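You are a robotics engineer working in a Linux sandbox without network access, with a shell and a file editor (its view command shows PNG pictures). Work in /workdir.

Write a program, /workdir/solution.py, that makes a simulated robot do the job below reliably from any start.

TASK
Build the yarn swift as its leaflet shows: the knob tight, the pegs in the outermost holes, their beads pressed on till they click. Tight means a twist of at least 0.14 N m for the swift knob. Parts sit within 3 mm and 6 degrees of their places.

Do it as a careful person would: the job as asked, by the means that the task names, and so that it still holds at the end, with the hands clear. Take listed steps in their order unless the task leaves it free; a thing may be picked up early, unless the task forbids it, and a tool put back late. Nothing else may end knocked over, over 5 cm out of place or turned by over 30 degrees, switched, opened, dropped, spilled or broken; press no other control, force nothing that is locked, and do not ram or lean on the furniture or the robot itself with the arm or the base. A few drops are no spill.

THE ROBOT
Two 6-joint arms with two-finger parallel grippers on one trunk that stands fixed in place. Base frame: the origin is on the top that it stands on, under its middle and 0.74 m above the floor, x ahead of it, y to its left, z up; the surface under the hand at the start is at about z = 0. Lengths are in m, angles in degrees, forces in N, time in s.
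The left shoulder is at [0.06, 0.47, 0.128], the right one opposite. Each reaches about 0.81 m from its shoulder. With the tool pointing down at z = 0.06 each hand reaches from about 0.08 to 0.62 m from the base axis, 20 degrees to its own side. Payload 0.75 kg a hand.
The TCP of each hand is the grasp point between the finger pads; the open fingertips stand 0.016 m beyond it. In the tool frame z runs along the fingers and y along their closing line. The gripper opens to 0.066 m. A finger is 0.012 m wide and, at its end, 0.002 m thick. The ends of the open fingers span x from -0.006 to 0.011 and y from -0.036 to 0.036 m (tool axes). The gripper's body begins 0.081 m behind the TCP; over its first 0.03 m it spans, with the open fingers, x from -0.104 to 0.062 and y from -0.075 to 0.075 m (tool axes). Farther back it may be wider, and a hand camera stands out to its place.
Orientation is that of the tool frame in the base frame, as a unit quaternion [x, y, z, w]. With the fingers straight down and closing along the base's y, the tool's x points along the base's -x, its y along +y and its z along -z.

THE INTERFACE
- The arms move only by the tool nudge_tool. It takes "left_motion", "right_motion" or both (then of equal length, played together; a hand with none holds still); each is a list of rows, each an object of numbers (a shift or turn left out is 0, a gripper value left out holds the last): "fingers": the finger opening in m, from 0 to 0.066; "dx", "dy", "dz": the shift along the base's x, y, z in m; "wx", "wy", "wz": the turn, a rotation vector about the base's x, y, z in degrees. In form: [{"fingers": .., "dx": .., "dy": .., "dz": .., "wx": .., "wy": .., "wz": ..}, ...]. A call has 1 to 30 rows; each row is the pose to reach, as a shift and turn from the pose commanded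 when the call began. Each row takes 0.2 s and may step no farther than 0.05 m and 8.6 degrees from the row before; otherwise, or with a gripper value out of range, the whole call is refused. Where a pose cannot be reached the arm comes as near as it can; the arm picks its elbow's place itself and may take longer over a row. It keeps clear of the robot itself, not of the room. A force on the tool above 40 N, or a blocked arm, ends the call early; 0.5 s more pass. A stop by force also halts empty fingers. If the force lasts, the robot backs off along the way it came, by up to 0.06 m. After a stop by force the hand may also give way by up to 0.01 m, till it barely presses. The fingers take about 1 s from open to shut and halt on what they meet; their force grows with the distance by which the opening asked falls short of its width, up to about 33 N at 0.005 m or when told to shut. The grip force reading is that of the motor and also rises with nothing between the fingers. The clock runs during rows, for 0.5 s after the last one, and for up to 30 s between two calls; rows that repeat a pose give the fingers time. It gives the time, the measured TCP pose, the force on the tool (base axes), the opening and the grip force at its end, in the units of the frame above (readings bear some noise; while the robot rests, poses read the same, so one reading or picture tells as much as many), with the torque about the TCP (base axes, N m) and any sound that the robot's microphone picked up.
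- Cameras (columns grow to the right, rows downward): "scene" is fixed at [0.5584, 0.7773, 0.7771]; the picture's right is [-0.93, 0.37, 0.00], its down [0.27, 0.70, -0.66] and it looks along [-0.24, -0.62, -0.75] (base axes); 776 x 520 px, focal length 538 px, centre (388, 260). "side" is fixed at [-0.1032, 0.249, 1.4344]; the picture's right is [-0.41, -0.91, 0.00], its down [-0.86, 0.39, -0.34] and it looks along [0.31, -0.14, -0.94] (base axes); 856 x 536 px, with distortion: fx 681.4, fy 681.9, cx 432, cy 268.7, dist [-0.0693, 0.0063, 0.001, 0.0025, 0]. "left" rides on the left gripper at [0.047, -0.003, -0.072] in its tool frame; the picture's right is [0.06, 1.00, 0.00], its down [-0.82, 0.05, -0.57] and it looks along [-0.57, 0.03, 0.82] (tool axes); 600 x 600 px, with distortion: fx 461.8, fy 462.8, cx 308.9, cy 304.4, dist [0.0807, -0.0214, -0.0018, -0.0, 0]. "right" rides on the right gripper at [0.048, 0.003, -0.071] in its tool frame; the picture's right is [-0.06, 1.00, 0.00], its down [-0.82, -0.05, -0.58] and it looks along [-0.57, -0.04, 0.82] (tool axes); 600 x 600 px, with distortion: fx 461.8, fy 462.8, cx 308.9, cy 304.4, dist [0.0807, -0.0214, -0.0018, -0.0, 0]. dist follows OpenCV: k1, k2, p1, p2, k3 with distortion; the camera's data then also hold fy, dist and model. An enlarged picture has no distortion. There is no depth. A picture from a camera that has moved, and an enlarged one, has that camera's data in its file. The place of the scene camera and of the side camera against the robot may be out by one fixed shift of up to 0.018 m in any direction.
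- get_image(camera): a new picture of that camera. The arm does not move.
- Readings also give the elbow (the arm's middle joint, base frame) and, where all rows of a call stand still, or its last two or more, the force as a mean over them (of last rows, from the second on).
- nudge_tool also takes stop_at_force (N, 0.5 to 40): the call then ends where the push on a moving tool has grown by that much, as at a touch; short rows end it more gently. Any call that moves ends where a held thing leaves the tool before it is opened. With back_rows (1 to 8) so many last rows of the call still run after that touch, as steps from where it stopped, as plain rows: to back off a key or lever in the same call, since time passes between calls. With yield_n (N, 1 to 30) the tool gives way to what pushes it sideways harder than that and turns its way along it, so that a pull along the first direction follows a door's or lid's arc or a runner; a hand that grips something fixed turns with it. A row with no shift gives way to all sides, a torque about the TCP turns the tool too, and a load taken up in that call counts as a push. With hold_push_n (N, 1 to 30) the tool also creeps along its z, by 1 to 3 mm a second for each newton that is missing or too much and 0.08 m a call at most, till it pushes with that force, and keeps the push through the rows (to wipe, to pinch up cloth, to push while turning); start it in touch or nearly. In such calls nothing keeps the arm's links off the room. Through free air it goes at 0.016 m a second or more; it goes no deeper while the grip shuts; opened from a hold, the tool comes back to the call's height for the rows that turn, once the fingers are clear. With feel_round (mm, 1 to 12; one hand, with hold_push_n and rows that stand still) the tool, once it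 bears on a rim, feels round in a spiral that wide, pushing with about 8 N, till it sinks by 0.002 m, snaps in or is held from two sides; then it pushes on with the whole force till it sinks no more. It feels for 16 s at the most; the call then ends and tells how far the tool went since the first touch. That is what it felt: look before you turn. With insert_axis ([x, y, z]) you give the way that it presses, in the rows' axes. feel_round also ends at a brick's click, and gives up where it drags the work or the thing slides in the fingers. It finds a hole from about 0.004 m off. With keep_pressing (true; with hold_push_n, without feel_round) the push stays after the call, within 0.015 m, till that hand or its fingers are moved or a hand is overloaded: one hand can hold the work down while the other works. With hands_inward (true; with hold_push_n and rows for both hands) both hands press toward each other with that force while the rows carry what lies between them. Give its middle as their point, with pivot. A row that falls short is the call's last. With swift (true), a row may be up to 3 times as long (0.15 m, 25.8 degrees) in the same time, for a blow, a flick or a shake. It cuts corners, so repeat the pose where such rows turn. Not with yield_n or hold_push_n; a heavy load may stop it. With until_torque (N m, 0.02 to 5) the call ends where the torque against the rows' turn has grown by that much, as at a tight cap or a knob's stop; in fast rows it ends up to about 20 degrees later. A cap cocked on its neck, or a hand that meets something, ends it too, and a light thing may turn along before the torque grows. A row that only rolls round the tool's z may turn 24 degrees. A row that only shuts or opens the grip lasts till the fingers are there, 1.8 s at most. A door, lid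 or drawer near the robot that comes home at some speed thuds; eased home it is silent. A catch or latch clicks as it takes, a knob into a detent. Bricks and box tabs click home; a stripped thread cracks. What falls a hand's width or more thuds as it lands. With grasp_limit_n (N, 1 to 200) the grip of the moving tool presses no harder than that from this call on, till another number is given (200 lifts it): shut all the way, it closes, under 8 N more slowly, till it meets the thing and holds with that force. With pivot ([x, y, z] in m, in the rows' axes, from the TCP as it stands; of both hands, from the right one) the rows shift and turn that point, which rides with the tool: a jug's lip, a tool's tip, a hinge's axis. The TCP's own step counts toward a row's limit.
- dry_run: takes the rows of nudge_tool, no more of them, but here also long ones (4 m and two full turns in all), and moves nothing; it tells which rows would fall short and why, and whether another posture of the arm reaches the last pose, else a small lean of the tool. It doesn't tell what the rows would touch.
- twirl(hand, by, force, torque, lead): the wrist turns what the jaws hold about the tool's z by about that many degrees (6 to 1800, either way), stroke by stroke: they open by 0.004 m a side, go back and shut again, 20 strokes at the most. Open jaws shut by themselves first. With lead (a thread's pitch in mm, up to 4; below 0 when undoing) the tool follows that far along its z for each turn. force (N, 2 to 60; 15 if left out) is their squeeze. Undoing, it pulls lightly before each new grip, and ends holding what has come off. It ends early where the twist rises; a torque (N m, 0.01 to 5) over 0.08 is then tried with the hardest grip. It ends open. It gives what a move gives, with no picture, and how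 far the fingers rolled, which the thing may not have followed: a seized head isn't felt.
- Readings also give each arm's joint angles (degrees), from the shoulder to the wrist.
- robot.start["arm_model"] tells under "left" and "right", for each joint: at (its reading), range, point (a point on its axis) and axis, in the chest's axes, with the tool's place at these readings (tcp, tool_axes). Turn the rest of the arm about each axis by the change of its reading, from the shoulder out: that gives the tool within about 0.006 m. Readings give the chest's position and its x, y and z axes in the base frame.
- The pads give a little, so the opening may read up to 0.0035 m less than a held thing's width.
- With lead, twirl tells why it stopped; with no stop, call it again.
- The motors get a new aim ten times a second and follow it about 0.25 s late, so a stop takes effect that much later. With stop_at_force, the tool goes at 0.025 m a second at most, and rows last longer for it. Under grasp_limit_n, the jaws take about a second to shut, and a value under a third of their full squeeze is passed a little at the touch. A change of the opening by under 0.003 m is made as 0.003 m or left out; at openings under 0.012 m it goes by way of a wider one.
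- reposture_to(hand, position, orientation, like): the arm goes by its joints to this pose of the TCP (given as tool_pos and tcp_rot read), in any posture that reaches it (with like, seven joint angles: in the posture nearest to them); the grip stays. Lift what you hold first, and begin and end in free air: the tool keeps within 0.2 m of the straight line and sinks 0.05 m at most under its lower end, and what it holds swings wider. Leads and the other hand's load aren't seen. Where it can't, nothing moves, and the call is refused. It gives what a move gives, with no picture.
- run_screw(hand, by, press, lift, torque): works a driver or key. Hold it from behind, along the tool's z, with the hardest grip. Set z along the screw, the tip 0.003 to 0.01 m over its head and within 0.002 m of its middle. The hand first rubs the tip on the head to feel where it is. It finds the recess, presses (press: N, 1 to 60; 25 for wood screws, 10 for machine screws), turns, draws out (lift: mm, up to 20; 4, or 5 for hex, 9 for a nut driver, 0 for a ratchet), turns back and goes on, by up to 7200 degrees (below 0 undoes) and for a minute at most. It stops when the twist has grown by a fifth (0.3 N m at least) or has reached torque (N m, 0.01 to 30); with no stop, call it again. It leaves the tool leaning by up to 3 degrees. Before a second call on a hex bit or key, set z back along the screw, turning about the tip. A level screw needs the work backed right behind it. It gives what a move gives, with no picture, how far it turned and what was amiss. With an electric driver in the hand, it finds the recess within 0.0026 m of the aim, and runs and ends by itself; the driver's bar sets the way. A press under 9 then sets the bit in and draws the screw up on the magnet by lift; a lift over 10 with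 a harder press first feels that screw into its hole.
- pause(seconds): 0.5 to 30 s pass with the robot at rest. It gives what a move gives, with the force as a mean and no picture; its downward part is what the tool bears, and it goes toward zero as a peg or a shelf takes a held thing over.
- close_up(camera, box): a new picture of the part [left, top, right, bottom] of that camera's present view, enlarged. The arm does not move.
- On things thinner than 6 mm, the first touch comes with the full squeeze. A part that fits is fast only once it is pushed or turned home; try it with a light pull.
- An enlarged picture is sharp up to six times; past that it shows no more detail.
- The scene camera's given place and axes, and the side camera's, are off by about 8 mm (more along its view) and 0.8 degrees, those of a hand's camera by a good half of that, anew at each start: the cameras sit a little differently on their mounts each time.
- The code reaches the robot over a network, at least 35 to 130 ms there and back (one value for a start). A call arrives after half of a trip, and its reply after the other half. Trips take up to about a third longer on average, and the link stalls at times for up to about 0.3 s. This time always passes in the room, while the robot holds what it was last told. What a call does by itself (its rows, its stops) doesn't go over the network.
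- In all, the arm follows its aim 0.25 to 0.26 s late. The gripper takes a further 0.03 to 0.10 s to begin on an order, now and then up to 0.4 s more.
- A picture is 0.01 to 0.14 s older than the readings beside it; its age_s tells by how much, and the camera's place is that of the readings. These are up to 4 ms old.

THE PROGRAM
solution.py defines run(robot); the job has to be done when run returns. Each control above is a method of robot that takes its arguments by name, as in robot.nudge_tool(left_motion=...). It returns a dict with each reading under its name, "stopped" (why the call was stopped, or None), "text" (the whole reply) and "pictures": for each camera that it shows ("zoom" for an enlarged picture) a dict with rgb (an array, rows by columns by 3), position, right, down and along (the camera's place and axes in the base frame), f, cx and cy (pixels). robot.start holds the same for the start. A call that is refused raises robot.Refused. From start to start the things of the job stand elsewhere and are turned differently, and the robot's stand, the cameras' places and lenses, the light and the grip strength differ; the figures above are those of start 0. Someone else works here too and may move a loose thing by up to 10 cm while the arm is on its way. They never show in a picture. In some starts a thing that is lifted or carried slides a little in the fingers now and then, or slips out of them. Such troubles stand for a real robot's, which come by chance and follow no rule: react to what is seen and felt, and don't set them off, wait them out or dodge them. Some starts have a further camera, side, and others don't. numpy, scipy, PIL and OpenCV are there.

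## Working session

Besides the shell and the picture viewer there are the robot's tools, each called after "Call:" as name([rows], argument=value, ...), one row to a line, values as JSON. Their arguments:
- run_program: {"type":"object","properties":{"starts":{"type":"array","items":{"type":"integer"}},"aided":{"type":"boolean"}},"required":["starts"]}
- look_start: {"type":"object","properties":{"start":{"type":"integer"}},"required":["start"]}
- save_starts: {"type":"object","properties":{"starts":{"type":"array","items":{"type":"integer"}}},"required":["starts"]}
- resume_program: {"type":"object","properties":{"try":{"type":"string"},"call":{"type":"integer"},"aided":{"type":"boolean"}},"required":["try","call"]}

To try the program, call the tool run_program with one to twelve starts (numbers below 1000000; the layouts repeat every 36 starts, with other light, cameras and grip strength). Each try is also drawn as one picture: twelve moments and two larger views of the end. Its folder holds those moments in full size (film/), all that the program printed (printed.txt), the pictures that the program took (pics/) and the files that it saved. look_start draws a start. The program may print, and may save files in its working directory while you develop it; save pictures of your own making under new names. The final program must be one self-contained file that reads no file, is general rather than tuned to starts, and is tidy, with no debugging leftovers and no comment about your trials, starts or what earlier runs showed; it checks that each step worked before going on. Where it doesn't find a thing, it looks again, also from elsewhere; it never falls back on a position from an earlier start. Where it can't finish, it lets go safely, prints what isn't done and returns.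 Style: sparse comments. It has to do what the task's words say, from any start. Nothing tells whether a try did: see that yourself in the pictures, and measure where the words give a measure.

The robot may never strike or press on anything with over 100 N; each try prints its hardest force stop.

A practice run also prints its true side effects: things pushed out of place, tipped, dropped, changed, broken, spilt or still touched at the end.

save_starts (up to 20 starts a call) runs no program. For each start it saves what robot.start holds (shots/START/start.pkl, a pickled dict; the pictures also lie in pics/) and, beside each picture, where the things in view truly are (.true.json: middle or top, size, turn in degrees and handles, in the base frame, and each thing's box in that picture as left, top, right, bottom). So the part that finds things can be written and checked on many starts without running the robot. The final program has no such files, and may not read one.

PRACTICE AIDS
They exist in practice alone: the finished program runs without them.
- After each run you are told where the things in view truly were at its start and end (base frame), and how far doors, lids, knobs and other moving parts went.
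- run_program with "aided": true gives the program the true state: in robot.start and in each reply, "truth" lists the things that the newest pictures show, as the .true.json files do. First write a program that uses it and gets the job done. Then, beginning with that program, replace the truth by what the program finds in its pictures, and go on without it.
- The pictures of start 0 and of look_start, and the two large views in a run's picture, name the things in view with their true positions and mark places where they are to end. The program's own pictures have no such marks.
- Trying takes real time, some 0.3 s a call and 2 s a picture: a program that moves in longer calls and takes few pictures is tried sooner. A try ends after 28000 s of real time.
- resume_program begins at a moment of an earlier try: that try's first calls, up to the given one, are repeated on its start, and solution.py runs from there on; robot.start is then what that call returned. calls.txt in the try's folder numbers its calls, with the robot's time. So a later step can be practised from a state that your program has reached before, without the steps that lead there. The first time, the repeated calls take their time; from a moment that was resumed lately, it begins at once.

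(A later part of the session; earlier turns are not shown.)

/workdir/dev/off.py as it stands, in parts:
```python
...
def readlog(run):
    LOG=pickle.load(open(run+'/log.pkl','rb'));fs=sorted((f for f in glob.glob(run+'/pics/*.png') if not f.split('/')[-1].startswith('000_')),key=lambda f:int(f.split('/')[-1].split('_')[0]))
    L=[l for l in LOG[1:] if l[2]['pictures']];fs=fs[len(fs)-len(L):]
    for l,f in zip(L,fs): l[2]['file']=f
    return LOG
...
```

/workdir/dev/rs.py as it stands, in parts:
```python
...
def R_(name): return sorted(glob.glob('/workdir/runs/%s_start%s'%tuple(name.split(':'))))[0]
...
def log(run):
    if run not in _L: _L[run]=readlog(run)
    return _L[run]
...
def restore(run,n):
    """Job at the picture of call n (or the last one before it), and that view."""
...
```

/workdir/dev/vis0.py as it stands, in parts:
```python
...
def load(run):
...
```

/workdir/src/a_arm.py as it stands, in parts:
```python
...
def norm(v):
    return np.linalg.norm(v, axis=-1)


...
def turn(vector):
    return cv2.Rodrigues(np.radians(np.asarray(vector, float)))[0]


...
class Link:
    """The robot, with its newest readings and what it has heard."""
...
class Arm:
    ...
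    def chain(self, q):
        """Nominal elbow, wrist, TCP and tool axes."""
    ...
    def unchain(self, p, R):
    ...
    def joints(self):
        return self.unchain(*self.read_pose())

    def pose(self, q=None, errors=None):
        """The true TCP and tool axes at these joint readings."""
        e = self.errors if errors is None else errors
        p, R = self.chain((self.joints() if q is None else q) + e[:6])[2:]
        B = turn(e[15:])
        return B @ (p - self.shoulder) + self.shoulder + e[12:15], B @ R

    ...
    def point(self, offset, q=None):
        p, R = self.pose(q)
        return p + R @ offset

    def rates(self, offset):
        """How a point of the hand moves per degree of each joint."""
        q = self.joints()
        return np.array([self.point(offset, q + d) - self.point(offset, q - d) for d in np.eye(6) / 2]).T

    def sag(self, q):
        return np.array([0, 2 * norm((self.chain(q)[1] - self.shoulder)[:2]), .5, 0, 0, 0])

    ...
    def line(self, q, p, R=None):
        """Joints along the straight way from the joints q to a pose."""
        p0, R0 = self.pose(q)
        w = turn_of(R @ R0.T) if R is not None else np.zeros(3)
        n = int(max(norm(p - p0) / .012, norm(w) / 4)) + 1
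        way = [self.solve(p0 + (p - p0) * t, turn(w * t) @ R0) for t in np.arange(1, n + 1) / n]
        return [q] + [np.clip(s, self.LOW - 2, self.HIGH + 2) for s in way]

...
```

Call:
run_program(starts=[1,3,23,10], aided=true)

```text
start 1: the program ran to its end; ended at 1109 s after 821 calls; force stops 0; side effects: none; picture: runs/032_start1/film.png
truly, at the start (base frame, m): swift foot middle [0.252, 0.006, 0.059], turned 89.0 degrees; turned column middle [0.406, -0.078, 0.025], turned -20.0 degrees; bearing ring middle [0.288, -0.284, 0.005], turned 8.0 degrees; brass collar middle [0.253, -0.229, 0.005], turned 179.0 degrees; teal swift arm middle [0.296, 0.134, 0.008], turned 180.0 degrees; orange swift arm middle [0.153, 0.296, 0.008], turned -20.0 degrees; swift peg middle [0.412, -0.211, 0.054], turned -90.0 degrees; swift peg middle [0.412, -0.261, 0.054], turned -90.0 degrees; swift peg middle [0.412, -0.311, 0.054], turned -90.0 degrees; swift peg middle [0.412, -0.361, 0.054], turned -90.0 degrees; swift knob middle [0.257, -0.133, 0.01], turned -53.0 degrees; peg bead middle [0.267, -0.345, 0.012], turned -6.0 degrees; peg bead middle [0.58, -0.272, 0.012], turned -42.0 degrees; peg bead middle [0.148, -0.345, 0.012], turned 131.0 degrees; peg bead middle [0.314, -0.221, 0.012], turned -97.0 degrees; black two-by-two sloped brick middle [0.348, 0.491, 0.012], turned 89.0 degrees
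truly, at the end (base frame, m): swift foot middle [0.254, 0.001, 0.059], turned 82.0 degrees; turned column middle [0.254, 0.001, 0.047], turned -6.0 degrees; bearing ring middle [0.254, 0.002, 0.077], turned -126.0 degrees; brass collar middle [0.254, 0.001, 0.102], turned -10.0 degrees; teal swift arm middle [0.254, 0.001, 0.089], turned -90.0 degrees; orange swift arm middle [0.254, 0.001, 0.089], turned 0.0 degrees; swift peg middle [0.255, 0.151, 0.131], turned 44.0 degrees; swift peg middle [0.104, 0.002, 0.131], turned 135.0 degrees; swift peg middle [0.253, -0.149, 0.131], turned -135.0 degrees; swift peg middle [0.404, 0.0, 0.131], turned 15.0 degrees; swift knob middle [0.254, 0.001, 0.117], turned 128.0 degrees; peg bead middle [0.404, 0.0, 0.179], turned 110.0 degrees; peg bead middle [0.104, 0.002, 0.179], turned -60.0 degrees; peg bead middle [0.255, 0.151, 0.179], turned -57.0 degrees; peg bead middle [0.253, -0.149, 0.179], turned -128.0 degrees; yellow round brick middle [0.216, 0.503, 0.012], turned -86.0 degrees
cpu 69 s, 821 calls, 15 mounted ['464 the bead would not go on', '589 the bead would not go on', '648 the bead would not go on']

start 3: the program ran to its end; ended at 1490 s after 1068 calls; force stops 0; side effects: swift arm up is still touched; swift bead3 is still touched; picture: runs/032_start3/film.png
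truly, at the start (base frame, m): swift foot middle [0.406, 0.052, 0.059], turned -163.0 degrees; turned column middle [0.263, -0.01, 0.025], turned -38.0 degrees; bearing ring middle [0.48, -0.274, 0.005], turned 49.0 degrees; brass collar middle [0.388, -0.086, 0.005], turned 141.0 degrees; teal swift arm middle [0.368, 0.174, 0.008], turned -3.0 degrees; orange swift arm middle [0.271, 0.347, 0.008], turned 1.0 degrees; swift peg middle [0.41, -0.175, 0.054], turned -90.0 degrees; swift peg middle [0.41, -0.225, 0.054], turned -90.0 degrees; swift peg middle [0.41, -0.275, 0.054], turned -90.0 degrees; swift peg middle [0.41, -0.325, 0.054], turned -90.0 degrees; swift knob middle [0.318, -0.482, 0.01], turned 179.0 degrees; peg bead middle [0.29, -0.317, 0.012], turned -125.0 degrees; peg bead middle [0.391, -0.387, 0.012], turned -29.0 degrees; peg bead middle [0.296, -0.088, 0.012], turned -75.0 degrees; peg bead middle [0.276, -0.221, 0.012], turned 133.0 degrees; white two-by-two brick middle [0.416, 0.455, 0.012], turned 87.0 degrees
truly, at the end (base frame, m): swift foot middle [0.262, -0.004, 0.059], turned -130.0 degrees; turned column middle [0.262, -0.004, 0.047], turned -39.0 degrees; bearing ring middle [0.262, -0.004, 0.077], turned -164.0 degrees; brass collar middle [0.261, -0.005, 0.102], turned 33.0 degrees; teal swift arm middle [0.262, -0.004, 0.089], turned -180.0 degrees; orange swift arm middle [0.261, -0.004, 0.09], turned 90.0 degrees; swift peg middle [0.26, 0.144, 0.139], turned 46.0 degrees; swift peg middle [0.111, -0.006, 0.131], turned 135.0 degrees; swift peg middle [0.262, -0.156, 0.123], turned -135.0 degrees; swift peg middle [0.412, -0.004, 0.131], turned 23.0 degrees; swift knob middle [0.262, -0.004, 0.117], turned 33.0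 degrees; peg bead middle [0.26, 0.141, 0.187], turned 83.0 degrees; peg bead middle [0.112, -0.008, 0.179], turned -124.0 degrees; peg bead middle [0.412, -0.006, 0.179], turned 37.0 degrees; peg bead middle [0.262, -0.159, 0.2], turned 56.0 degrees; peg holder middle [0.406, -0.252, 0.01], turned -90.0 degrees
run run build attempt attempt set_bead insert <run_path>.Failed: the bead would not go on
cpu 84 s, 1068 calls, 14 mounted ['512 the bead would not go on', '727 the bead would not go on', '794 the bead would not go on', '858 the bead would not go on', '928 the bead would not go on', '998 the bead would not go on', '1068 the bead would not go on']

start 23: the program ran to its end; ended at 764 s after 511 calls; force stops 0; side effects: none; picture: runs/032_start23/film.png
truly, at the start (base frame, m): swift foot middle [0.268, 0.061, 0.059], turned -102.0 degrees; turned column middle [0.23, 0.205, 0.025], turned 147.0 degrees; bearing ring middle [0.425, 0.156, 0.005], turned -141.0 degrees; brass collar middle [0.188, -0.265, 0.005], turned 76.0 degrees; teal swift arm middle [0.442, 0.275, 0.008], turned 0.0 degrees; orange swift arm middle [0.449, 0.396, 0.008], turned -173.0 degrees; swift peg middle [0.38, -0.108, 0.054], turned -88.0 degrees; swift peg middle [0.382, -0.158, 0.054], turned -88.0 degrees; swift peg middle [0.384, -0.208, 0.054], turned -88.0 degrees; swift peg middle [0.386, -0.258, 0.054], turned -88.0 degrees; swift knob middle [0.298, -0.371, 0.01], turned 25.0 degrees; peg bead middle [0.273, -0.28, 0.012], turned -29.0 degrees; peg bead middle [0.375, -0.029, 0.012], turned -80.0 degrees; peg bead middle [0.153, 0.023, 0.012], turned -128.0 degrees; peg bead middle [0.538, -0.285, 0.012], turned 52.0 degrees; peg holder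 middle [0.383, -0.183, 0.01], turned -88.0 degrees
truly, at the end (base frame, m): swift foot middle [0.245, 0.01, 0.059], turned -125.0 degrees; turned column middle [0.245, 0.011, 0.047], turned 98.0 degrees; bearing ring middle [0.245, 0.011, 0.077], turned 126.0 degrees; brass collar middle [0.245, 0.01, 0.102], turned -135.0 degrees; teal swift arm middle [0.245, 0.011, 0.089], turned 90.0 degrees; orange swift arm middle [0.245, 0.01, 0.089], turned -180.0 degrees; swift peg middle [0.395, 0.011, 0.131], turned -134.0 degrees; swift peg middle [0.245, 0.16, 0.131], turned 49.0 degrees; swift peg middle [0.095, 0.01, 0.131], turned 144.0 degrees; swift peg middle [0.245, -0.14, 0.13], turned -75.0 degrees; swift knob middle [0.245, 0.01, 0.117], turned -137.0 degrees; peg bead middle [0.273, -0.28, 0.012], turned -29.0 degrees; peg bead middle [0.245, -0.14, 0.179], turned -89.0 degrees; peg bead middle [0.043, 0.119, 0.012], turned -113.0 degrees; peg bead middle [0.538, -0.285, 0.012], turned 52.0 degrees; peg holder middle [0.382, -0.186, 0.01], turned -87.0 degrees
run run build attempt attempt set_bead fetch pick travel drive <run_path>.Failed: no clear way for the left arm
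cpu 91 s, 511 calls, 12 mounted ['471 no clear way for the left arm', '479 no clear way for the left arm', '487 no clear way for the left arm', '495 no clear way for the left arm', '503 no clear way for the left arm', '511 no clear way for the left arm']

start 10: the program ran to its end; ended at 1280 s after 950 calls; force stops 0; side effects: none; picture: runs/032_start10/film.png
truly, at the start (base frame, m): swift foot middle [0.252, 0.116, 0.059], turned 63.0 degrees; turned column middle [0.243, -0.016, 0.025], turned 38.0 degrees; bearing ring middle [0.282, -0.259, 0.005], turned 175.0 degrees; brass collar middle [0.146, -0.203, 0.005], turned -26.0 degrees; teal swift arm middle [0.261, 0.268, 0.008], turned 5.0 degrees; orange swift arm middle [0.448, 0.417, 0.008], turned 20.0 degrees; swift peg middle [0.464, 0.027, 0.054], turned -86.0 degrees; swift peg middle [0.467, -0.022, 0.054], turned -86.0 degrees; swift peg middle [0.47, -0.072, 0.054], turned -86.0 degrees; swift peg middle [0.474, -0.122, 0.054], turned -86.0 degrees; swift knob middle [0.25, -0.111, 0.01], turned -84.0 degrees; peg bead middle [0.388, 0.159, 0.012], turned 100.0 degrees; peg bead middle [0.382, -0.089, 0.012], turned 105.0 degrees; peg bead middle [0.17, -0.364, 0.012], turned 113.0 degrees; peg bead middle [0.374, -0.227, 0.012], turned 155.0 degrees; peg holder middle [0.469, -0.047, 0.01], turned -86.0 degrees
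truly, at the end (base frame, m): swift foot middle [0.259, 0.016, 0.059], turned 49.0 degrees; turned column middle [0.259, 0.016, 0.047], turned 50.0 degrees; bearing ring middle [0.259, 0.016, 0.077], turned 127.0 degrees; brass collar middle [0.259, 0.016, 0.102], turned -137.0 degrees; teal swift arm middle [0.259, 0.016, 0.089], turned -180.0 degrees; orange swift arm middle [0.259, 0.016, 0.089], turned 90.0 degrees; swift peg middle [0.26, -0.134, 0.131], turned 105.0 degrees; swift peg middle [0.258, 0.166, 0.131], turned 45.0 degrees; swift peg middle [0.109, 0.015, 0.131], turned -104.0 degrees; swift peg middle [0.409, 0.018, 0.131], turned -15.0 degrees; swift knob middle [0.259, 0.016, 0.117], turned 67.0 degrees; peg bead middle [0.109, 0.015, 0.179], turned -89.0 degrees; peg bead middle [0.258, 0.166, 0.179], turned -35.0 degrees; peg bead middle [0.409, 0.018, 0.179], turned -162.0 degrees; peg bead middle [0.26, -0.134, 0.179], turned -77.0 degrees; yellow round brick middle [0.216, 0.603, 0.012], turned -86.0 degrees
cpu 74 s, 950 calls, 15 mounted ['609 the bead would not go on', '680 the bead would not go on', '877 the bead would not go on']
```

```bash
cd /workdir && for s in 1 10; do sed -n '/load bead \[.*,1[89][0-9]\.[0-9]\]/,$p' runs/032_start$s/trace.txt | grep " load bead .*,1[5-9][0-9]\.[0-9]\] err\| peg peg\| aim \| in \| out \| down \|press\|FAILED\|seated" | sed -E 's/ (r|l) g([0-9.]+) F\[[^]]*,([^],]*)\]/ g\2 Fz\3/; s/(aim|in|out|down|press) bead \[[^]]*\]/\1/; s/^([0-9]+) [0-9]+s/\1/; s/X=.*//; s/ Fh=.*//' | head -62; echo; done
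```

```text
442 load bead [250.1,-148.9,188.9] err[-0.6,1.8,-0.1] tilt2/1.9 g24.5 Fz3.1 off[1.9,0.4,19.5] met=0.77
442 peg peg [252.7,-147.2,81.5] err[0.4,2.4,-0.0] tilt2/1.8 met=0.79
444 aim g24.5 Fz0.6 miss=[-0.4,0.2,4.1] 
446 out g24.1 Fz7.6 miss=[0.6,1.7,-4.2]
448 load bead [251.8,-151.1,193.1] err[-0.2,1.6,1.1] tilt11/1.6 g24.1 Fz-3.9 off[1.6,0.6,18.6] met=0.71
448 peg peg [252.9,-147.1,79.7] err[0.7,1.8,0.1] tilt3/2.7 met=0.78
450 aim g24.1 Fz0.3 miss=[0.3,-0.2,5.1] 
452 out g24.1 Fz7.7 miss=[1.2,2.0,-0.3]
454 load bead [251.7,-152.3,191.2] err[-0.3,1.2,0.2] tilt10/2.5 g24.1 Fz-4.8 off[1.5,0.5,18.4] met=0.67
454 peg peg [253.1,-146.9,79.1] err[-0.0,1.8,-0.4] tilt3/2.9 met=0.78
455 aim g24.1 Fz4.1 miss=[-0.1,-0.5,5.5] 
457 out g24.1 Fz9.9 miss=[1.1,1.2,-0.7]
459 load bead [253.3,-152.6,189.1] err[-0.7,1.9,1.1] tilt9/2.6 g24.1 Fz-4.3 off[1.6,0.7,18.2] met=0.68
459 peg peg [253.2,-146.8,79.1] err[0.1,1.8,0.5] tilt3/3.0 met=0.75
461 aim g24.1 Fz-0.7 miss=[-0.0,-0.6,2.3] 
463 out g24.1 Fz9.0 miss=[2.4,3.9,-0.8]
464 FAILED the bead would not go on
507 load bead [253.3,-149.5,191.3] err[-0.4,1.2,0.3] tilt2/2.1 g24.1 Fz4.1 off[1.2,0.6,18.6] met=0.85
507 peg peg [253.7,-146.2,82.0] err[-0.5,2.3,0.5] tilt2/2.0 met=0.82
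510 aim g24.1 Fz2.2 miss=[0.3,0.1,5.0] 
512 out g24.1 Fz4.5 miss=[1.1,0.9,-3.0]
514 load bead [253.8,-150.3,193.6] err[-0.2,1.3,0.6] tilt2/1.7 g24.1 Fz-5.2 off[1.2,0.6,17.7] met=0.83
514 peg peg [253.8,-146.1,80.4] err[0.6,1.8,0.8] tilt3/2.7 met=0.80
517 aim g24.1 Fz-0.3 miss=[-0.0,-0.1,5.7] 
519 in g24.1 Fz5.4 miss=[1.5,1.1,-7.0]
520 load bead [254.8,-148.9,161.6] err[-0.0,1.9,0.6] tilt1/1.3 g24.1 Fz5.4 off[0.9,0.8,18.4] met=0.80
520 peg peg [253.8,-146.1,79.8] err[-0.4,1.8,0.2] tilt2/2.8 met=0.83
520 down miss=[1.2,-1.3,-1.1]
524 seated bead [253.7,-150.0,162.7] err[-0.3,1.5,0.7] tilt3/2.6 met=0.96 d=[-0.2,-0.3,0.8]
527 press g8.2 Fz6.9 miss=[0.8,-0.8,-0.6] heard=
528 ['run', 'push', 'press', 'click'] snap 
528 press g8.2 Fz14.3 miss=[2.6,1.8,-4.1] heard=snap
532 peg peg [254.3,-146.4,81.7] err[-0.1,1.7,0.2] tilt2/2.5 met=0.71
532 seated bead [253.9,-149.6,163.1] err[-0.2,1.9,1.1] tilt2/2.5 met=0.96 d=[0.2,0.3,0.5]
564 load bead [252.0,-149.0,190.7] err[-0.6,1.7,0.6] tilt2/2.1 g24.8 Fz3.3 off[2.5,0.4,17.9] met=0.79
564 peg peg [252.8,-147.0,80.3] err[0.5,2.4,-1.2] tilt2/2.1 met=0.70
568 aim g24.8 Fz-0.1 miss=[-0.2,0.4,5.2] 
570 out g24.8 Fz3.2 miss=[0.8,1.2,-4.2]
572 load bead [251.4,-150.9,192.5] err[-0.7,0.7,1.5] tilt20/1.7 g24.8 Fz-5.2 off[2.8,0.8,16.6] met=0.60
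572 peg peg [252.6,-147.0,78.1] err[0.4,2.9,-1.4] tilt3/2.8 met=0.74
574 aim g24.8 Fz1.6 miss=[-0.4,-0.0,5.4] 
576 out g24.8 Fz9.7 miss=[1.0,2.0,1.2]
578 load bead [252.7,-152.2,189.6] err[-1.3,0.3,1.6] tilt20/2.4 g24.8 Fz-4.7 off[2.9,0.9,16.4] met=0.62
578 peg peg [252.2,-147.2,78.0] err[0.2,2.5,-0.6] tilt3/3.0 met=0.73
580 aim g24.8 Fz1.2 miss=[0.4,0.0,3.8] 
582 out g24.8 Fz8.8 miss=[1.0,2.2,1.2]
584 load bead [253.0,-152.3,189.0] err[-0.9,1.1,2.0] tilt19/2.7 g24.8 Fz-3.9 off[3.4,0.5,16.1] met=0.59
584 peg peg [252.5,-147.1,78.1] err[-0.3,1.6,-0.4] tilt3/3.0 met=0.76
586 aim g24.8 Fz-0.8 miss=[0.1,-0.0,3.5] 
588 out g23.1 Fz2.5 miss=[0.9,1.4,-4.8]
589 FAILED the bead would not go on
633 load bead [252.6,-147.7,191.8] err[-0.1,2.0,0.8] tilt2/1.9 g24.1 Fz4.2 off[1.3,0.6,17.6] met=0.80
633 peg peg [253.4,-146.8,81.0] err[-0.5,1.8,-0.5] tilt2/1.8 met=0.76
638 aim g24.1 Fz-2.1 miss=[-0.6,-1.0,6.1] 
640 out g24.1 Fz6.0 miss=[0.8,1.3,-2.8]
642 load bead [254.1,-148.9,191.5] err[0.1,1.7,0.5] tilt2/1.7 g24.1 Fz-4.1 off[1.1,0.4,17.4] met=0.79
642 peg peg [253.6,-146.6,78.9] err[-0.4,2.4,0.4] tilt3/2.7 met=0.77
644 aim g24.1 Fz1.1 miss=[0.3,0.4,4.2] 
646 out g24.1 Fz8.3 miss=[3.0,2.3,-3.5]
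648 load bead [252.6,-153.5,190.2] err[0.1,1.4,0.8] tilt8/14.5 g23.8 Fz-5.4 off[3.9,-1.2,15.8] met=0.60
648 peg peg [254.3,-146.5,77.0] err[0.1,2.0,-1.6] tilt3/3.3 met=0.66
648 FAILED the bead would not go on

534 load bead [258.9,164.4,193.4] err[-0.9,-0.4,0.4] tilt1/1.1 g24.5 Fz3.3 off[2.0,0.2,17.6] met=0.78
534 peg peg [259.6,164.6,82.8] err[0.2,-0.4,-0.7] tilt1/1.4 met=0.87
536 aim g24.5 Fz-1.0 miss=[-0.0,0.0,3.9] 
538 in g24.5 Fz4.0 miss=[0.9,-1.5,-8.7]
539 load bead [259.8,164.8,162.7] err[-0.0,-0.4,-0.3] tilt1/0.9 g24.5 Fz4.0 off[1.6,0.2,17.9] met=0.82
539 peg peg [259.8,164.4,80.8] err[0.0,-0.6,0.3] tilt0/1.6 met=0.74
539 down miss=[-1.5,-1.4,-1.0]
543 seated bead [259.0,168.2,162.7] err[-0.1,-1.3,0.7] tilt3/2.6 met=0.92 d=[-0.3,0.5,3.2]
546 press g8.6 Fz7.6 miss=[0.2,1.3,0.0] heard=
547 press g8.6 Fz13.9 miss=[1.4,-1.4,-3.4] heard=
548 ['run', 'push', 'press', 'click'] snap 
548 press g8.6 Fz21.3 miss=[2.8,-3.1,-6.8] heard=snap
552 peg peg [259.7,164.4,79.9] err[0.5,-2.0,-1.6] tilt2/2.1 met=0.86
552 seated bead [259.1,167.7,163.0] err[0.1,-0.8,0.0] tilt2/2.1 met=0.94 d=[-0.3,0.4,2.2]
580 load bead [258.9,-135.6,193.7] err[-2.0,-2.7,0.7] tilt1/1.0 g24.8 Fz4.0 off[2.4,0.8,17.7] met=0.90
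580 peg peg [258.2,-135.8,82.6] err[-1.5,-1.6,-0.9] tilt1/1.1 met=0.80
585 aim g24.8 Fz-0.4 miss=[0.1,-0.3,5.5] 
587 out g24.8 Fz8.2 miss=[0.6,1.7,-1.3]
589 load bead [258.8,-138.7,191.2] err[-2.1,-1.8,1.2] tilt1/0.8 g24.8 Fz-5.3 off[2.3,1.1,17.5] met=0.89
589 peg peg [258.5,-136.0,79.9] err[-1.2,-1.7,-0.6] tilt2/2.2 met=0.86
594 aim g24.8 Fz-3.3 miss=[-0.5,-0.4,5.0] 
596 out g24.8 Fz3.5 miss=[0.5,-0.4,-5.2]
598 load bead [258.5,-140.5,189.0] err[-2.4,-1.9,1.0] tilt2/2.0 g24.8 Fz-6.0 off[2.3,1.1,17.7] met=0.89
598 peg peg [258.6,-136.2,80.1] err[-1.1,-1.9,-0.4] tilt2/2.2 met=0.85
600 aim g24.8 Fz3.0 miss=[-0.2,0.3,3.8] 
602 out g24.8 Fz7.2 miss=[1.1,-0.7,-0.4]
604 load bead [258.3,-140.1,189.4] err[-1.6,-2.4,1.4] tilt2/1.8 g24.8 Fz-6.9 off[2.6,1.1,17.6] met=0.87
604 peg peg [258.6,-136.3,79.2] err[-1.1,-1.3,-0.3] tilt3/2.6 met=0.82
606 aim g24.8 Fz0.3 miss=[0.1,-0.4,5.3] 
608 out g24.8 Fz5.3 miss=[1.6,0.6,0.4]
609 FAILED the bead would not go on
652 load bead [257.1,-136.0,192.7] err[-0.7,-1.0,0.7] tilt32/1.1 g24.1 Fz4.7 off[6.9,-3.4,17.0] met=0.84
652 peg peg [258.0,-134.6,83.0] err[-0.7,-0.6,-0.5] tilt1/1.3 met=0.85
654 aim g24.1 Fz2.5 miss=[0.4,-0.1,5.6] 
656 out g24.1 Fz6.6 miss=[2.2,2.5,-0.7]
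658 load bead [256.2,-138.2,191.4] err[-1.7,-0.4,0.4] tilt32/1.4 g23.8 Fz-5.8 off[7.0,-3.4,16.8] met=0.87
658 peg peg [258.7,-134.4,80.2] err[-0.1,-0.4,0.7] tilt3/2.6 met=0.85
660 aim g23.8 Fz1.8 miss=[-0.4,-0.0,3.4] 
662 out g24.1 Fz5.8 miss=[2.7,2.0,1.3]
664 load bead [257.9,-140.7,188.1] err[-1.0,-0.2,1.1] tilt34/2.1 g23.8 Fz-6.8 off[7.1,-3.2,16.6] met=0.89
664 peg peg [259.3,-134.3,79.9] err[-0.6,-0.5,0.3] tilt3/2.8 met=0.85
669 aim g23.8 Fz-0.8 miss=[0.1,0.4,5.6] 
671 out g23.8 Fz7.0 miss=[2.3,3.8,1.9]
673 load bead [258.3,-140.8,189.2] err[-1.6,-0.3,1.1] tilt34/2.5 g23.8 Fz-7.0 off[6.8,-3.3,16.5] met=0.86
673 peg peg [260.3,-134.5,80.1] err[-0.7,-0.7,0.6] tilt3/2.8 met=0.82
677 aim g23.8 Fz1.9 miss=[0.2,0.5,5.0] 
679 out g23.8 Fz6.5 miss=[3.0,1.5,2.1]
680 FAILED the bead would not go on
728 load bead [259.9,-133.7,198.1] err[-1.1,-2.6,1.1] tilt0/0.4 g24.1 Fz4.5 off[3.4,0.9,18.3] met=0.89
728 peg peg [258.7,-136.2,85.7] err[-1.1,-2.4,0.2] tilt0/0.3 met=0.78
729 aim g24.1 Fz3.3 miss=[0.1,-0.1,4.3] 
731 in g24.1 Fz3.8 miss=[-0.3,-0.7,-7.8]
732 load bead [258.9,-137.1,167.5] err[-1.8,-2.8,1.5] tilt2/1.8 g24.1 Fz3.8 off[3.1,0.8,17.7] met=0.87
732 peg peg [258.7,-135.9,85.3] err[-1.2,-2.6,0.8] tilt1/0.9 met=0.87
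732 down miss=[0.0,-0.1,-0.8]
736 seated bead [258.7,-137.0,167.0] err[-1.3,-2.1,1.0] tilt1/0.7 met=0.96 d=[0.1,0.1,-0.1]
739 press g7.9 Fz6.1 miss=[0.6,-0.0,-0.2] heard=
740 press g7.9 Fz11.7 miss=[1.7,0.2,-4.6] heard=
741 ['run', 'push', 'press', 'click'] snap 
741 press g7.9 Fz15.3 miss=[2.3,2.3,-8.1] heard=snap
745 peg peg [258.0,-136.3,86.1] err[-1.8,-1.8,1.6] tilt1/0.7 met=0.87
745 seated bead [258.4,-137.2,166.8] err[-1.6,-2.3,0.8] tilt1/0.7 met=0.91 d=[0.0,0.1,-0.3]
```

```bash
cd /workdir/dev && OMP_NUM_THREADS=1 python3 rs.py s600 032:1 442 507 raw 032:10 580
```

```text
(no output)
```

View /workdir/view/m.png

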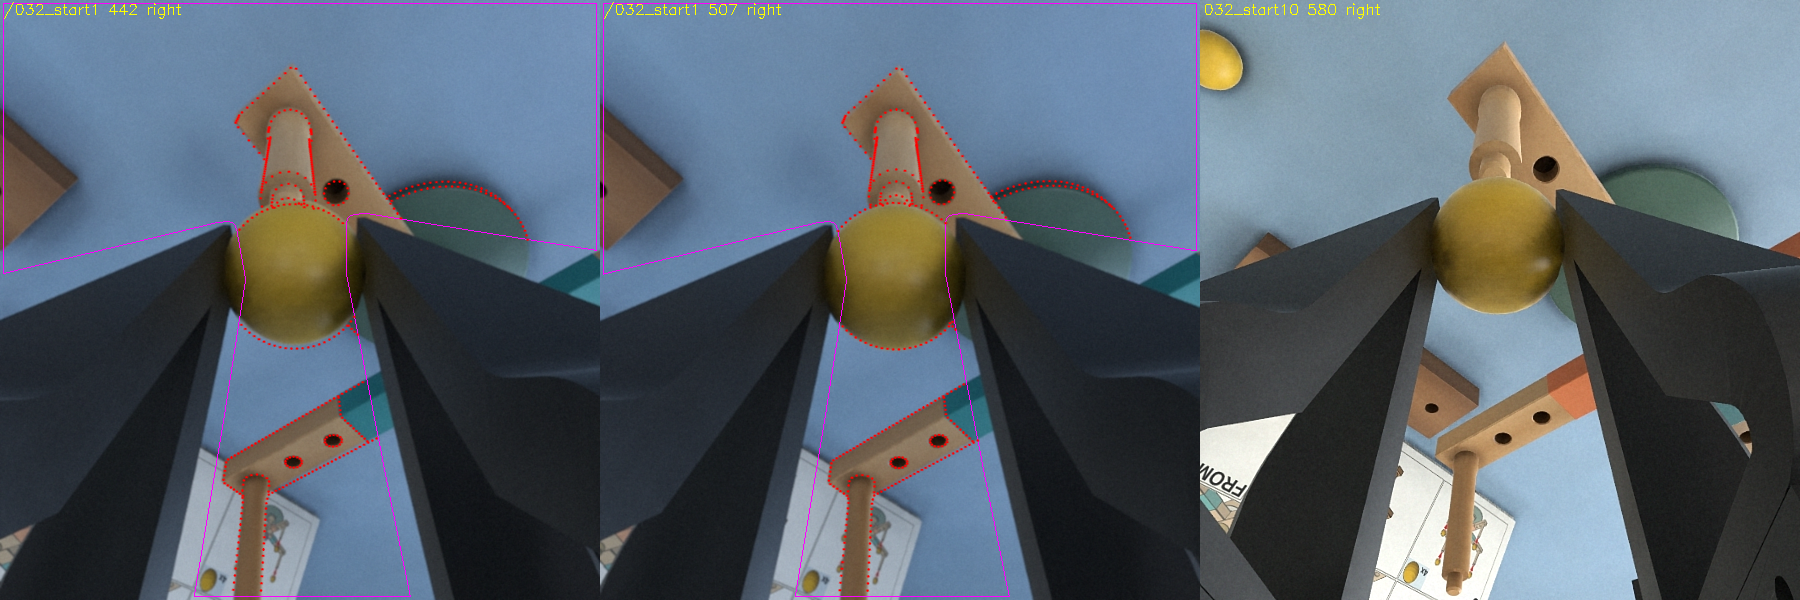

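```bash
cd /workdir/dev && cat > t2.py <<'E'
from rs import *
for name in sys.argv[1:]:
    run=R_(name);L=log(run)
    for n,l in enumerate(L):
        st=l[2].get('stack',[])
        if 'press' in st and 'insert' in st and 'press' not in L[n-1][2].get('stack',[]):
            J,v=restore(run,n);a=v.arm;Q=[];P=[]
            for k in (n-1,n,n+1):
                J.link.readings=[x[2] for x in L[:k+1] if 'left_tool_pos' in x[2]][-1];Q.append(a.joints());P.append(a.point(a.offset))
            R=a.pose()[1];w=a.rates(a.offset)[:,1]
            print(n,np.round(Q[1]-Q[0],2),np.round((P[1]-P[0])*1000,1),'|',np.round(Q[2]-Q[1],2),np.round((P[2]-P[1])*1000,1),'arc',np.round(w[:2]/-w[2],2),'x',np.round(R[:2,0],1))
E
OMP_NUM_THREADS=1 python3 t2.py 032:1 032:10
```

```text
445 [ 0.02  1.    0.    0.06 -0.24  0.02] [ 0.6  1.6 -6.5] | [-0.05  0.38 -0.12 -0.02  0.15  0.01] [ 0.4 -0.  -1.9] arc [0.06 0.08] x [-0.6 -0.8]
451 [ 0.06  0.92 -0.28 -0.05  0.18  0.07] [ 0.5  1.1 -4.5] | [ 0.03  0.24 -0.12 -0.   -0.12  0.04] [ 0.4  1.1 -0.9] arc [0.06 0.09] x [-0.6 -0.8]
456 [-0.03  0.75  0.2   0.08 -0.59 -0.04] [ 1.   1.7 -5.8] | [ 0.    0.15 -0.11 -0.04  0.12  0.01] [ 0.2  0.  -0.4] arc [0.06 0.09] x [-0.6 -0.8]
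462 [-0.11  0.84 -0.58  0.43 -0.24 -0.18] [ 1.5  4.  -2.3] | [ 0.13  0.27 -0.18 -0.37 -0.01  0.19] [ 1.   0.6 -0.8] arc [0.06 0.08] x [-0.6 -0.8]
511 [-0.03  1.05 -0.09 -0.02  0.12  0.04] [ 0.7  0.5 -6.4] | [ 0.02  0.39 -0.19 -0.02  0.21  0.02] [ 0.1  0.3 -1.6] arc [0.06 0.09] x [-0.6 -0.8]
518 [ 0.02  1.45  0.03 -0.11 -0.08 -0.06] [ 0.9  0.8 -9.6] | [-0.03  0.49 -0.01 -0.02 -0.07 -0.02] [ 0.6  0.4 -3.2] arc [0.05 0.07] x [-0.6 -0.8]
569 [ 0.09  0.85  0.06 -0.09  0.06  0.2 ] [-0.1  0.2 -5.9] | [-0.09  0.58 -0.07 -0.02 -0.1  -0.19] [ 1.2  0.6 -3.4] arc [0.05 0.08] x [-0.6 -0.8]
575 [-0.03  0.8  -0.42  0.1   0.23 -0.15] [ 0.7  1.4 -3. ] | [ 0.01  0.41 -0.29 -0.08  0.19  0.02] [ 0.7  0.6 -1.2] arc [0.06 0.09] x [-0.6 -0.8]
581 [-0.03  0.57 -0.3   0.23  0.12 -0.01] [ 0.1  1.4 -2.1] | [-0.01  0.17 -0.12  0.   -0.05 -0.01] [ 0.5  0.7 -0.5] arc [0.06 0.09] x [-0.6 -0.8]
587 [-0.09  0.69 -0.13  0.19 -0.01 -0.02] [ 0.5  1.  -3.8] | [ 0.02  0.8  -0.13 -0.06  0.16  0.03] [ 0.3  0.4 -4.5] arc [0.05 0.07] x [-0.6 -0.8]
639 [-0.    1.02  0.09  0.1  -0.5  -0.  ] [ 0.9  2.1 -7.1] | [ 0.07  0.37 -0.13 -0.18  0.13  0.09] [ 0.4  0.1 -1.8] arc [0.06 0.09] x [-0.6 -0.8]
645 [-0.04  1.25 -0.68 -0.23  0.63 -0.01] [ 1.8  0.7 -4.6] | [ 0.03  0.58 -0.14 -0.08 -0.13  0.05] [ 0.9  1.2 -3.1] arc [0.05 0.08] x [-0.6 -0.8]
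701 [-0.02  1.41  0.04 -0.08 -0.47 -0.14] [ 1.7  2.  -9.4] | [-0.01  0.15  0.08  0.06 -0.13 -0.01] [-0.   0.3 -1.4] arc [0.05 0.07] x [-0.6 -0.8]
748 [ 0.08  1.27  0.6  -0.04 -0.63 -0.03] [  0.1   0.7 -11.4] | [ 0.    0.35  0.08 -0.05  0.25 -0.01] [-0.5 -1.  -2.5] arc [0.06 0.07] x [-1.   0.1]
799 [ 0.03  1.52  0.09  0.06 -0.18 -0.06] [  0.4   1.4 -10.3] | [ 0.01  0.76 -0.59 -0.    0.49  0.16] [ 0.6  1.1 -1.9] arc [0.05 0.08] x [-0.6 -0.8]
537 [-0.07  1.56  0.07  0.12  0.02 -0.1 ] [  0.5  -0.7 -10.3] | [ 0.03  0.49 -0.14 -0.07  0.01  0.03] [ 0.4 -0.8 -2.4] arc [ 0.06 -0.09] x [-0.6  0.8]
586 [-0.01  0.79  0.1   0.22 -0.34 -0.06] [ 0.1  1.6 -5.9] | [-0.01  0.11  0.04  0.   -0.15 -0.01] [ 0.3  0.4 -1. ] arc [0.06 0.08] x [-0.6 -0.8]
595 [-0.04  1.12  0.09 -0.15 -0.16 -0.06] [ 1.3  0.3 -8. ] | [-0.    0.47 -0.19  0.01  0.39 -0.  ] [-0.2 -0.3 -2.1] arc [0.05 0.07] x [-0.6 -0.8]
601 [-0.05  0.55 -0.01 -0.34  0.21  0.03] [ 1.2 -1.2 -3.7] | [ 0.    0.05  0.03  0.   -0.08 -0.  ] [ 0.1  0.2 -0.5] arc [0.06 0.08] x [-0.6 -0.8]
607 [ 0.04  0.47  0.11 -0.19 -0.46  0.04] [ 1.2  1.1 -3.8] | [-0.05  0.22 -0.08  0.03  0.12 -0.06] [ 0.2 -0.1 -1.1] arc [0.05 0.08] x [-0.6 -0.8]
655 [ 0.01  0.92  0.06 -0.17 -0.52 -0.01] [ 1.4  1.6 -5.7] | [ 0.06  0.23 -0.11 -0.09 -0.12  0.23] [ 0.4  1.  -0.6] arc [0.06 0.09] x [-0.9 -0.1]
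661 [ 0.02  0.65 -0.23 -0.34 -0.59 -0.03] [ 2.4  2.6 -1.6] | [-0.13  0.11 -0.07 -0.01  0.15 -0.25] [ 0.8 -0.6 -0.5] arc [0.06 0.08] x [-0.9 -0.1]
670 [ 0.02  0.76 -0.07  0.03 -0.78  0.12] [ 1.5  3.  -3.1] | [ 0.02  0.17 -0.06 -0.2  -0.08  0.01] [ 0.6  0.4 -0.6] arc [0.06 0.08] x [-0.9 -0.1]
678 [ 0.09  0.56 -0.04 -0.49 -0.45  0.25] [ 1.6  1.4 -2.6] | [-0.01  0.1  -0.06 -0.51  0.03  0.4 ] [ 1.3 -0.4 -0.3] arc [0.06 0.08] x [-0.9 -0. ]
730 [ 0.03  1.01  0.47  0.03 -0.35 -0.01] [-0.2  0.2 -9.3] | [-0.    0.39  0.04 -0.07  0.23  0.  ] [-0.2 -0.8 -2.8] arc [0.05 0.08] x [-0.3 -0.9]
778 [-0.    0.71  0.05  0.19 -0.06 -0.04] [-0.3  0.8 -5.1] | [ 0.02  0.31 -0.16 -0.03  0.01  0.02] [ 0.5  0.7 -1.3] arc [0.05 0.08] x [-0.6 -0.8]
784 [-0.04  0.62 -0.   -0.   -0.2  -0.17] [ 0.9  0.9 -4.2] | [ 0.04  0.19 -0.1  -0.04  0.06  0.15] [ 0.1  0.4 -0.8] arc [0.05 0.08] x [-0.6 -0.8]
790 [ 0.07  0.79 -0.09 -0.28  0.14  0.14] [ 0.7 -0.  -4.9] | [-0.    0.1  -0.01  0.06  0.01 -0.01] [-0.1  0.2 -0.6] arc [0.05 0.08] x [-0.6 -0.8]
799 [-0.04  1.18  0.06 -0.06  0.16 -0.06] [ 0.4 -0.4 -8.3] | [ 0.04  0.31 -0.01 -0.03 -0.15  0.04] [ 0.3  0.7 -2.1] arc [0.05 0.07] x [-0.6 -0.8]
854 [-0.06  0.61  0.1   0.27 -0.07 -0.06] [-0.4  0.5 -4.7] | [ 0.01  0.61 -0.17 -0.04  0.13  0.12] [ 0.4  0.5 -3.3] arc [0.05 0.07] x [-0.6 -0.8]
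863 [ 0.    0.26  0.14 -0.19 -0.27  0.01] [ 0.9  0.1 -2.5] | [ 0.02  0.24 -0.09 -0.04  0.    0.02] [ 0.3  0.4 -1.2] arc [0.05 0.07] x [-0.6 -0.8]
868 [ 0.03  0.31  0.57  0.07 -0.77 -0.18] [-0.   0.7 -5. ] | [-0.04  0.08 -0.03  0.06  0.05 -0.05] [ 0.1 -0.  -0.4] arc [0.05 0.08] x [-0.6 -0.8]
875 [-0.02  0.77 -0.34  0.04  0.49 -0.02] [ 0.1  0.2 -3.4] | [-0.01  0.11 -0.04  0.   -0.06 -0.01] [ 0.3  0.4 -0.5] arc [0.06 0.08] x [-0.6 -0.8]
928 [-0.06  0.92  0.21  0.34  0.01 -0.01] [-0.9  0.2 -7.3] | [-0.    0.42 -0.12 -0.04  0.26  0.  ] [ 0.  -0.3 -2.2] arc [0.05 0.08] x [-0.6 -0.8]
```

```bash
cd /workdir/dev && cat j1.py; OMP_NUM_THREADS=1 python3 j1.py 032:1 right 632 641; OMP_NUM_THREADS=1 python3 j1.py 032:1 right 696 703;  OMP_NUM_THREADS=1 python3 j1.py 032:1 right 743 750
```

```text
from rs import *
run=R_(sys.argv[1]);L=log(run);name=sys.argv[2];a,b=map(int,sys.argv[3:5])
class Rb: start=L[0][2]
link=Link(Rb);arm=Arm(link,name);cmd=arm.joints()
np.set_printoptions(precision=2,suppress=True,linewidth=200,floatmode='fixed',sign=' ')
last=arm.joints()
for nm,kw,d,_ in L[1:b+1]:
    if 'left_tool_pos' in d: link.readings=d
    if nm=='reposture_to' and kw['hand']==name: cmd=arm.unchain(np.array(kw['position']),Rotation.from_quat(kw['orientation']).as_matrix())
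    if nm=='nudge_tool' and name+'_motion' in kw:
        r=kw[name+'_motion'][-1];p,R=arm.chain(cmd)[2:]
        cmd=arm.unchain(p+[r['dx'],r['dy'],r['dz']],turn([r['wx'],r['wy'],r['wz']])@R)
    if d.get('stopped'): cmd=arm.joints()
    q=arm.joints()
    if d['n']>=a and nm!='get_image': print(d['n'],'%-14s'%'/'.join([s for s in d['stack'][1:] if s not in('play','run','push','call')][:2])[:14],len(kw.get(name+'_motion',[])),'lead',cmd+arm.sag(q)-q,'moved',q-last,'F',d.get(name+'_wrist_force'))
    last=q
632 follow/drive   12 lead [ 0.14  0.56  0.36  0.04 -0.11 -0.16] moved [ 48.01  32.55 -13.32   2.36 -18.10   2.91] F [0.4, 1.1, 4.2]
634 follow/move    3 lead [ 0.35 -0.79  0.64 -0.14 -0.32  0.24] moved [ 0.21 -0.54  3.80 -0.95 -4.17  0.35] F [6.2, 8.1, 2.0]
635 nudge/settle   2 lead [-0.02  0.04 -0.05  0.13 -0.30  0.00] moved [ 0.02 -0.04  0.05  0.20  0.54 -0.00] F [-2.9, -3.9, -2.0]
636 nudge/settle   2 lead [ 0.04  0.03  0.03 -0.33 -0.51  0.04] moved [-0.04 -0.03 -0.03  0.04 -0.09 -0.04] F [-3.0, -4.7, -3.6]
637 nudge/settle   2 lead [-0.03  0.02 -0.01  0.06 -0.41 -0.04] moved [ 0.03 -0.02  0.01 -0.06 -0.09  0.04] F [0.3, 0.1, -0.7]
638 nudge/settle   2 lead [ 0.05 -0.01  0.07 -0.00 -0.49  0.05] moved [-0.05  0.01 -0.07  0.00  0.06 -0.05] F [-2.7, -3.9, -2.1]
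639 press/insert   3 lead [ 0.05  0.92 -0.02 -0.10  0.01  0.05] moved [-0.00  1.02  0.09  0.10 -0.50 -0.00] F [-2.3, -4.4, 2.7]
640 press/insert   3 lead [-0.01  1.10  0.11  0.08 -0.12 -0.04] moved [ 0.07  0.37 -0.13 -0.18  0.13  0.09] F [-3.2, -5.7, 6.0]
641 follow/move    5 lead [-0.00 -0.83 -0.22 -0.13  0.03 -0.23] moved [-0.00 -1.53 -2.72  0.01  2.91 -0.17] F [-0.2, 0.9, -4.1]
696 follow/move    4 lead [ 0.41 -0.94  1.02 -0.27 -0.87  0.31] moved [ 0.49 -1.38  4.76 -1.10 -4.73  0.64] F [4.9, 6.4, 1.6]
697 nudge/settle   2 lead [-0.06  0.40 -0.07 -0.01  0.04 -0.03] moved [ 0.06  0.48  0.07  0.32  0.20  0.03] F [-3.1, -4.5, -2.1]
698 nudge/settle   2 lead [ 0.09 -0.07  0.17 -0.47 -0.38  0.09] moved [-0.09  0.07 -0.17  0.00  0.09 -0.09] F [-2.7, -4.5, -1.9]
699 nudge/settle   2 lead [-0.07 -0.04  0.03 -0.26 -0.31 -0.07] moved [ 0.07  0.04 -0.03 -0.08  0.31  0.07] F [-3.9, -5.3, -3.1]
700 nudge/settle   2 lead [ 0.00 -0.05  0.12 -0.21 -0.45 -0.02] moved [-0.00  0.05 -0.12 -0.16  0.03  0.02] F [-0.8, -1.4, -0.3]
701 press/insert   3 lead [ 0.02  0.54  0.08 -0.13  0.01  0.12] moved [-0.02  1.41  0.04 -0.08 -0.47 -0.14] F [0.0, -1.0, 3.4]
702 press/insert   3 lead [ 0.03  1.32  0.00 -0.19  0.14  0.14] moved [-0.01  0.15  0.08  0.06 -0.13 -0.01] F [0.5, 0.4, 9.0]
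743 relax/steady   0 lead [ 0.91 -0.00  0.22 -0.20 -0.07  0.68] moved [-0.02 -0.02  0.01  0.00  0.01 -0.02] F [2.0, 1.2, 1.2]
745 follow/drive   12 lead [-0.10  0.42  0.56 -0.05 -0.30 -0.61] moved [ 42.54  36.78 -17.86  13.89 -12.03  56.96] F [1.1, 0.1, 2.8]
747 follow/move    3 lead [ 0.30 -0.68  0.60 -0.11 -0.33 -0.02] moved [ 0.56 -0.82  3.72 -1.31 -3.61 -0.47] F [6.4, 7.4, 1.9]
748 press/insert   3 lead [ 0.23  0.68 -0.00 -0.08  0.30  0.01] moved [ 0.08  1.27  0.60 -0.04 -0.63 -0.03] F [0.4, -0.3, 2.8]
749 press/insert   3 lead [ 0.23  1.13 -0.08 -0.03  0.05  0.02] moved [ 0.00  0.35  0.08 -0.05  0.25 -0.01] F [-3.4, -5.2, 3.3]
```

```bash
cd /workdir/dev && cat > t3.py <<'E'
from rs import *
rows=[]
for run in sorted(glob.glob('/workdir/runs/03[12]_*')):
  L=readlog(run)
  for name in 'left','right':
    class Rb: start=L[0][2]
    link=Link(Rb);arm=Arm(link,name);cmd=arm.joints();last=arm.joints()
    for nm,kw,d,_ in L[1:]:
        if 'left_tool_pos' in d: link.readings=d
        old=cmd
        if nm=='reposture_to' and kw['hand']==name: cmd=arm.unchain(np.array(kw['position']),Rotation.from_quat(kw['orientation']).as_matrix())
        mine=nm=='nudge_tool' and name+'_motion' in kw
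        if mine:
            r=kw[name+'_motion'][-1];p,R=arm.chain(cmd)[2:]
            cmd=arm.unchain(p+[r['dx'],r['dy'],r['dz']],turn([r['wx'],r['wy'],r['wz']])@R)
        if d.get('stopped'): cmd=arm.joints()
        q=arm.joints()
        if mine and 'nudge' in d['stack']: rows.append(np.r_[cmd+arm.sag(last)-last,q-last,norm(np.array([r['dx'],r['dy'],r['dz']]))*1000,norm(np.array([r['wx'],r['wy'],r['wz']])),int(run.split('start')[1]),name=='left',cmd-old])
        last=q
A=np.array(rows);print(A.shape);np.save('/tmp/nud.npy',A)
im=np.full((600,1800,3),255,np.uint8)
for k,j in enumerate((1,3,4)):
    o=np.array([300+600*k,300]);s=200
    cv2.line(im,(o[0]-290,300),(o[0]+290,300),(200,200,200));cv2.line(im,(o[0],0),(o[0],600),(200,200,200));cv2.line(im,(o[0]-290,590),(o[0]+290,10),(200,200,200))
    for t in(-1,-.5,.5,1): cv2.line(im,(int(o[0]+t*s),295),(int(o[0]+t*s),305),(0,0,0))
    for a in A:
        c=(0,0,255) if a[12]<1 else (0,160,0) if a[12]<2 else (255,0,0) if a[12]<4 else (0,0,0)
        cv2.circle(im,(int(o[0]+np.clip(a[j],-1.45,1.45)*s),int(300-a[6+j]*s)),2,c,-1)
cv2.imwrite('/workdir/view/m.png',im)
E
OMP_NUM_THREADS=1 python3 t3.py
```

```text
(573, 22)
```

View /workdir/view/m.png

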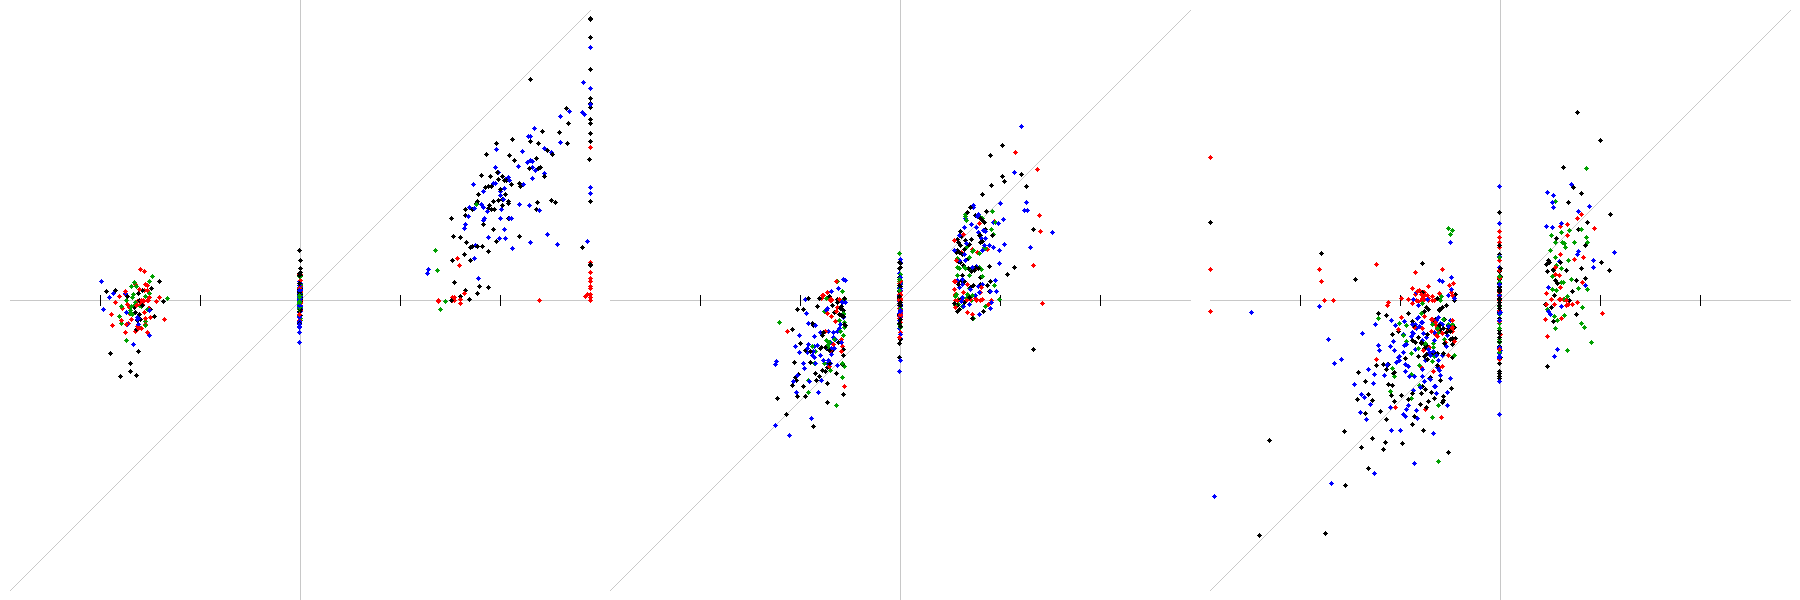

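```bash
cd /workdir/dev && cat > t4.py <<'E'
import numpy as np
np.set_printoptions(precision=2,suppress=True,linewidth=200)
A=np.load('/tmp/nud.npy');A=A[abs(A[:,1])<1.5];A=A[abs(A[:,4])<.9]
for j in 3,4:
  for nm,X in (('lead',A[:,[j]]),('leads',A[:,[1,3,4]]),('lead+dcmd',np.c_[A[:,[1,3,4]],A[:,16:22]]),('+moved',np.c_[A[:,[1,3,4]],A[:,16:22],A[:,6:9]])):
    X=np.c_[X,np.ones(len(X))];y=A[:,6+j];w=np.linalg.lstsq(X,y,rcond=None)[0];print(j,nm,w,'res',round(np.std(y-X@w),3))
for lo,hi in (0,.5),(.5,1),(1,1.5),(1.5,2),(2,3),(3,5),(5,30):
    m=(A[:,12]>=lo)&(A[:,12]<hi);k=m&(abs(A[:,4])>.2);print(lo,hi,m.sum(),'ratio5',np.round(np.percentile(A[k,10]/A[k,4],[10,50,90]),2) if k.any() else '')
E
python3 t4.py
```

```text
3 lead [ 0.55 -0.01] res 0.141
3 leads [ 0.01  0.55 -0.04 -0.02] res 0.14
3 lead+dcmd [ 0.01  0.49 -0.07 -0.1   0.    0.01  0.06  0.04  0.1  -0.02] res 0.138
3 +moved [-0.    0.46 -0.05 -0.13 -0.01  0.01  0.09  0.04  0.09 -1.12  0.04 -0.01 -0.02] res 0.128
4 lead [ 0.55 -0.02] res 0.21
4 leads [-0.01 -0.    0.54 -0.02] res 0.209
4 lead+dcmd [ 0.04 -0.01  0.45 -0.02 -0.11  0.04 -0.    0.18 -0.05 -0.01] res 0.202
4 +moved [ 0.07 -0.    0.51 -0.04 -0.05 -0.08 -0.    0.14  0.    0.02 -0.21 -1.12  0.03] res 0.168
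0 0.5 71 ratio5 [-0.23  0.    0.45]
0.5 1 57 ratio5 [-0.08  0.53  1.1 ]
1 1.5 77 ratio5 [-0.34  0.53  1.11]
1.5 2 19 ratio5 [0.05 0.55 1.25]
2 3 46 ratio5 [-0.16  0.65  1.58]
3 5 204 ratio5 [0.11 0.61 1.34]
5 30 74 ratio5 [-0.05  0.62  1.65]
```

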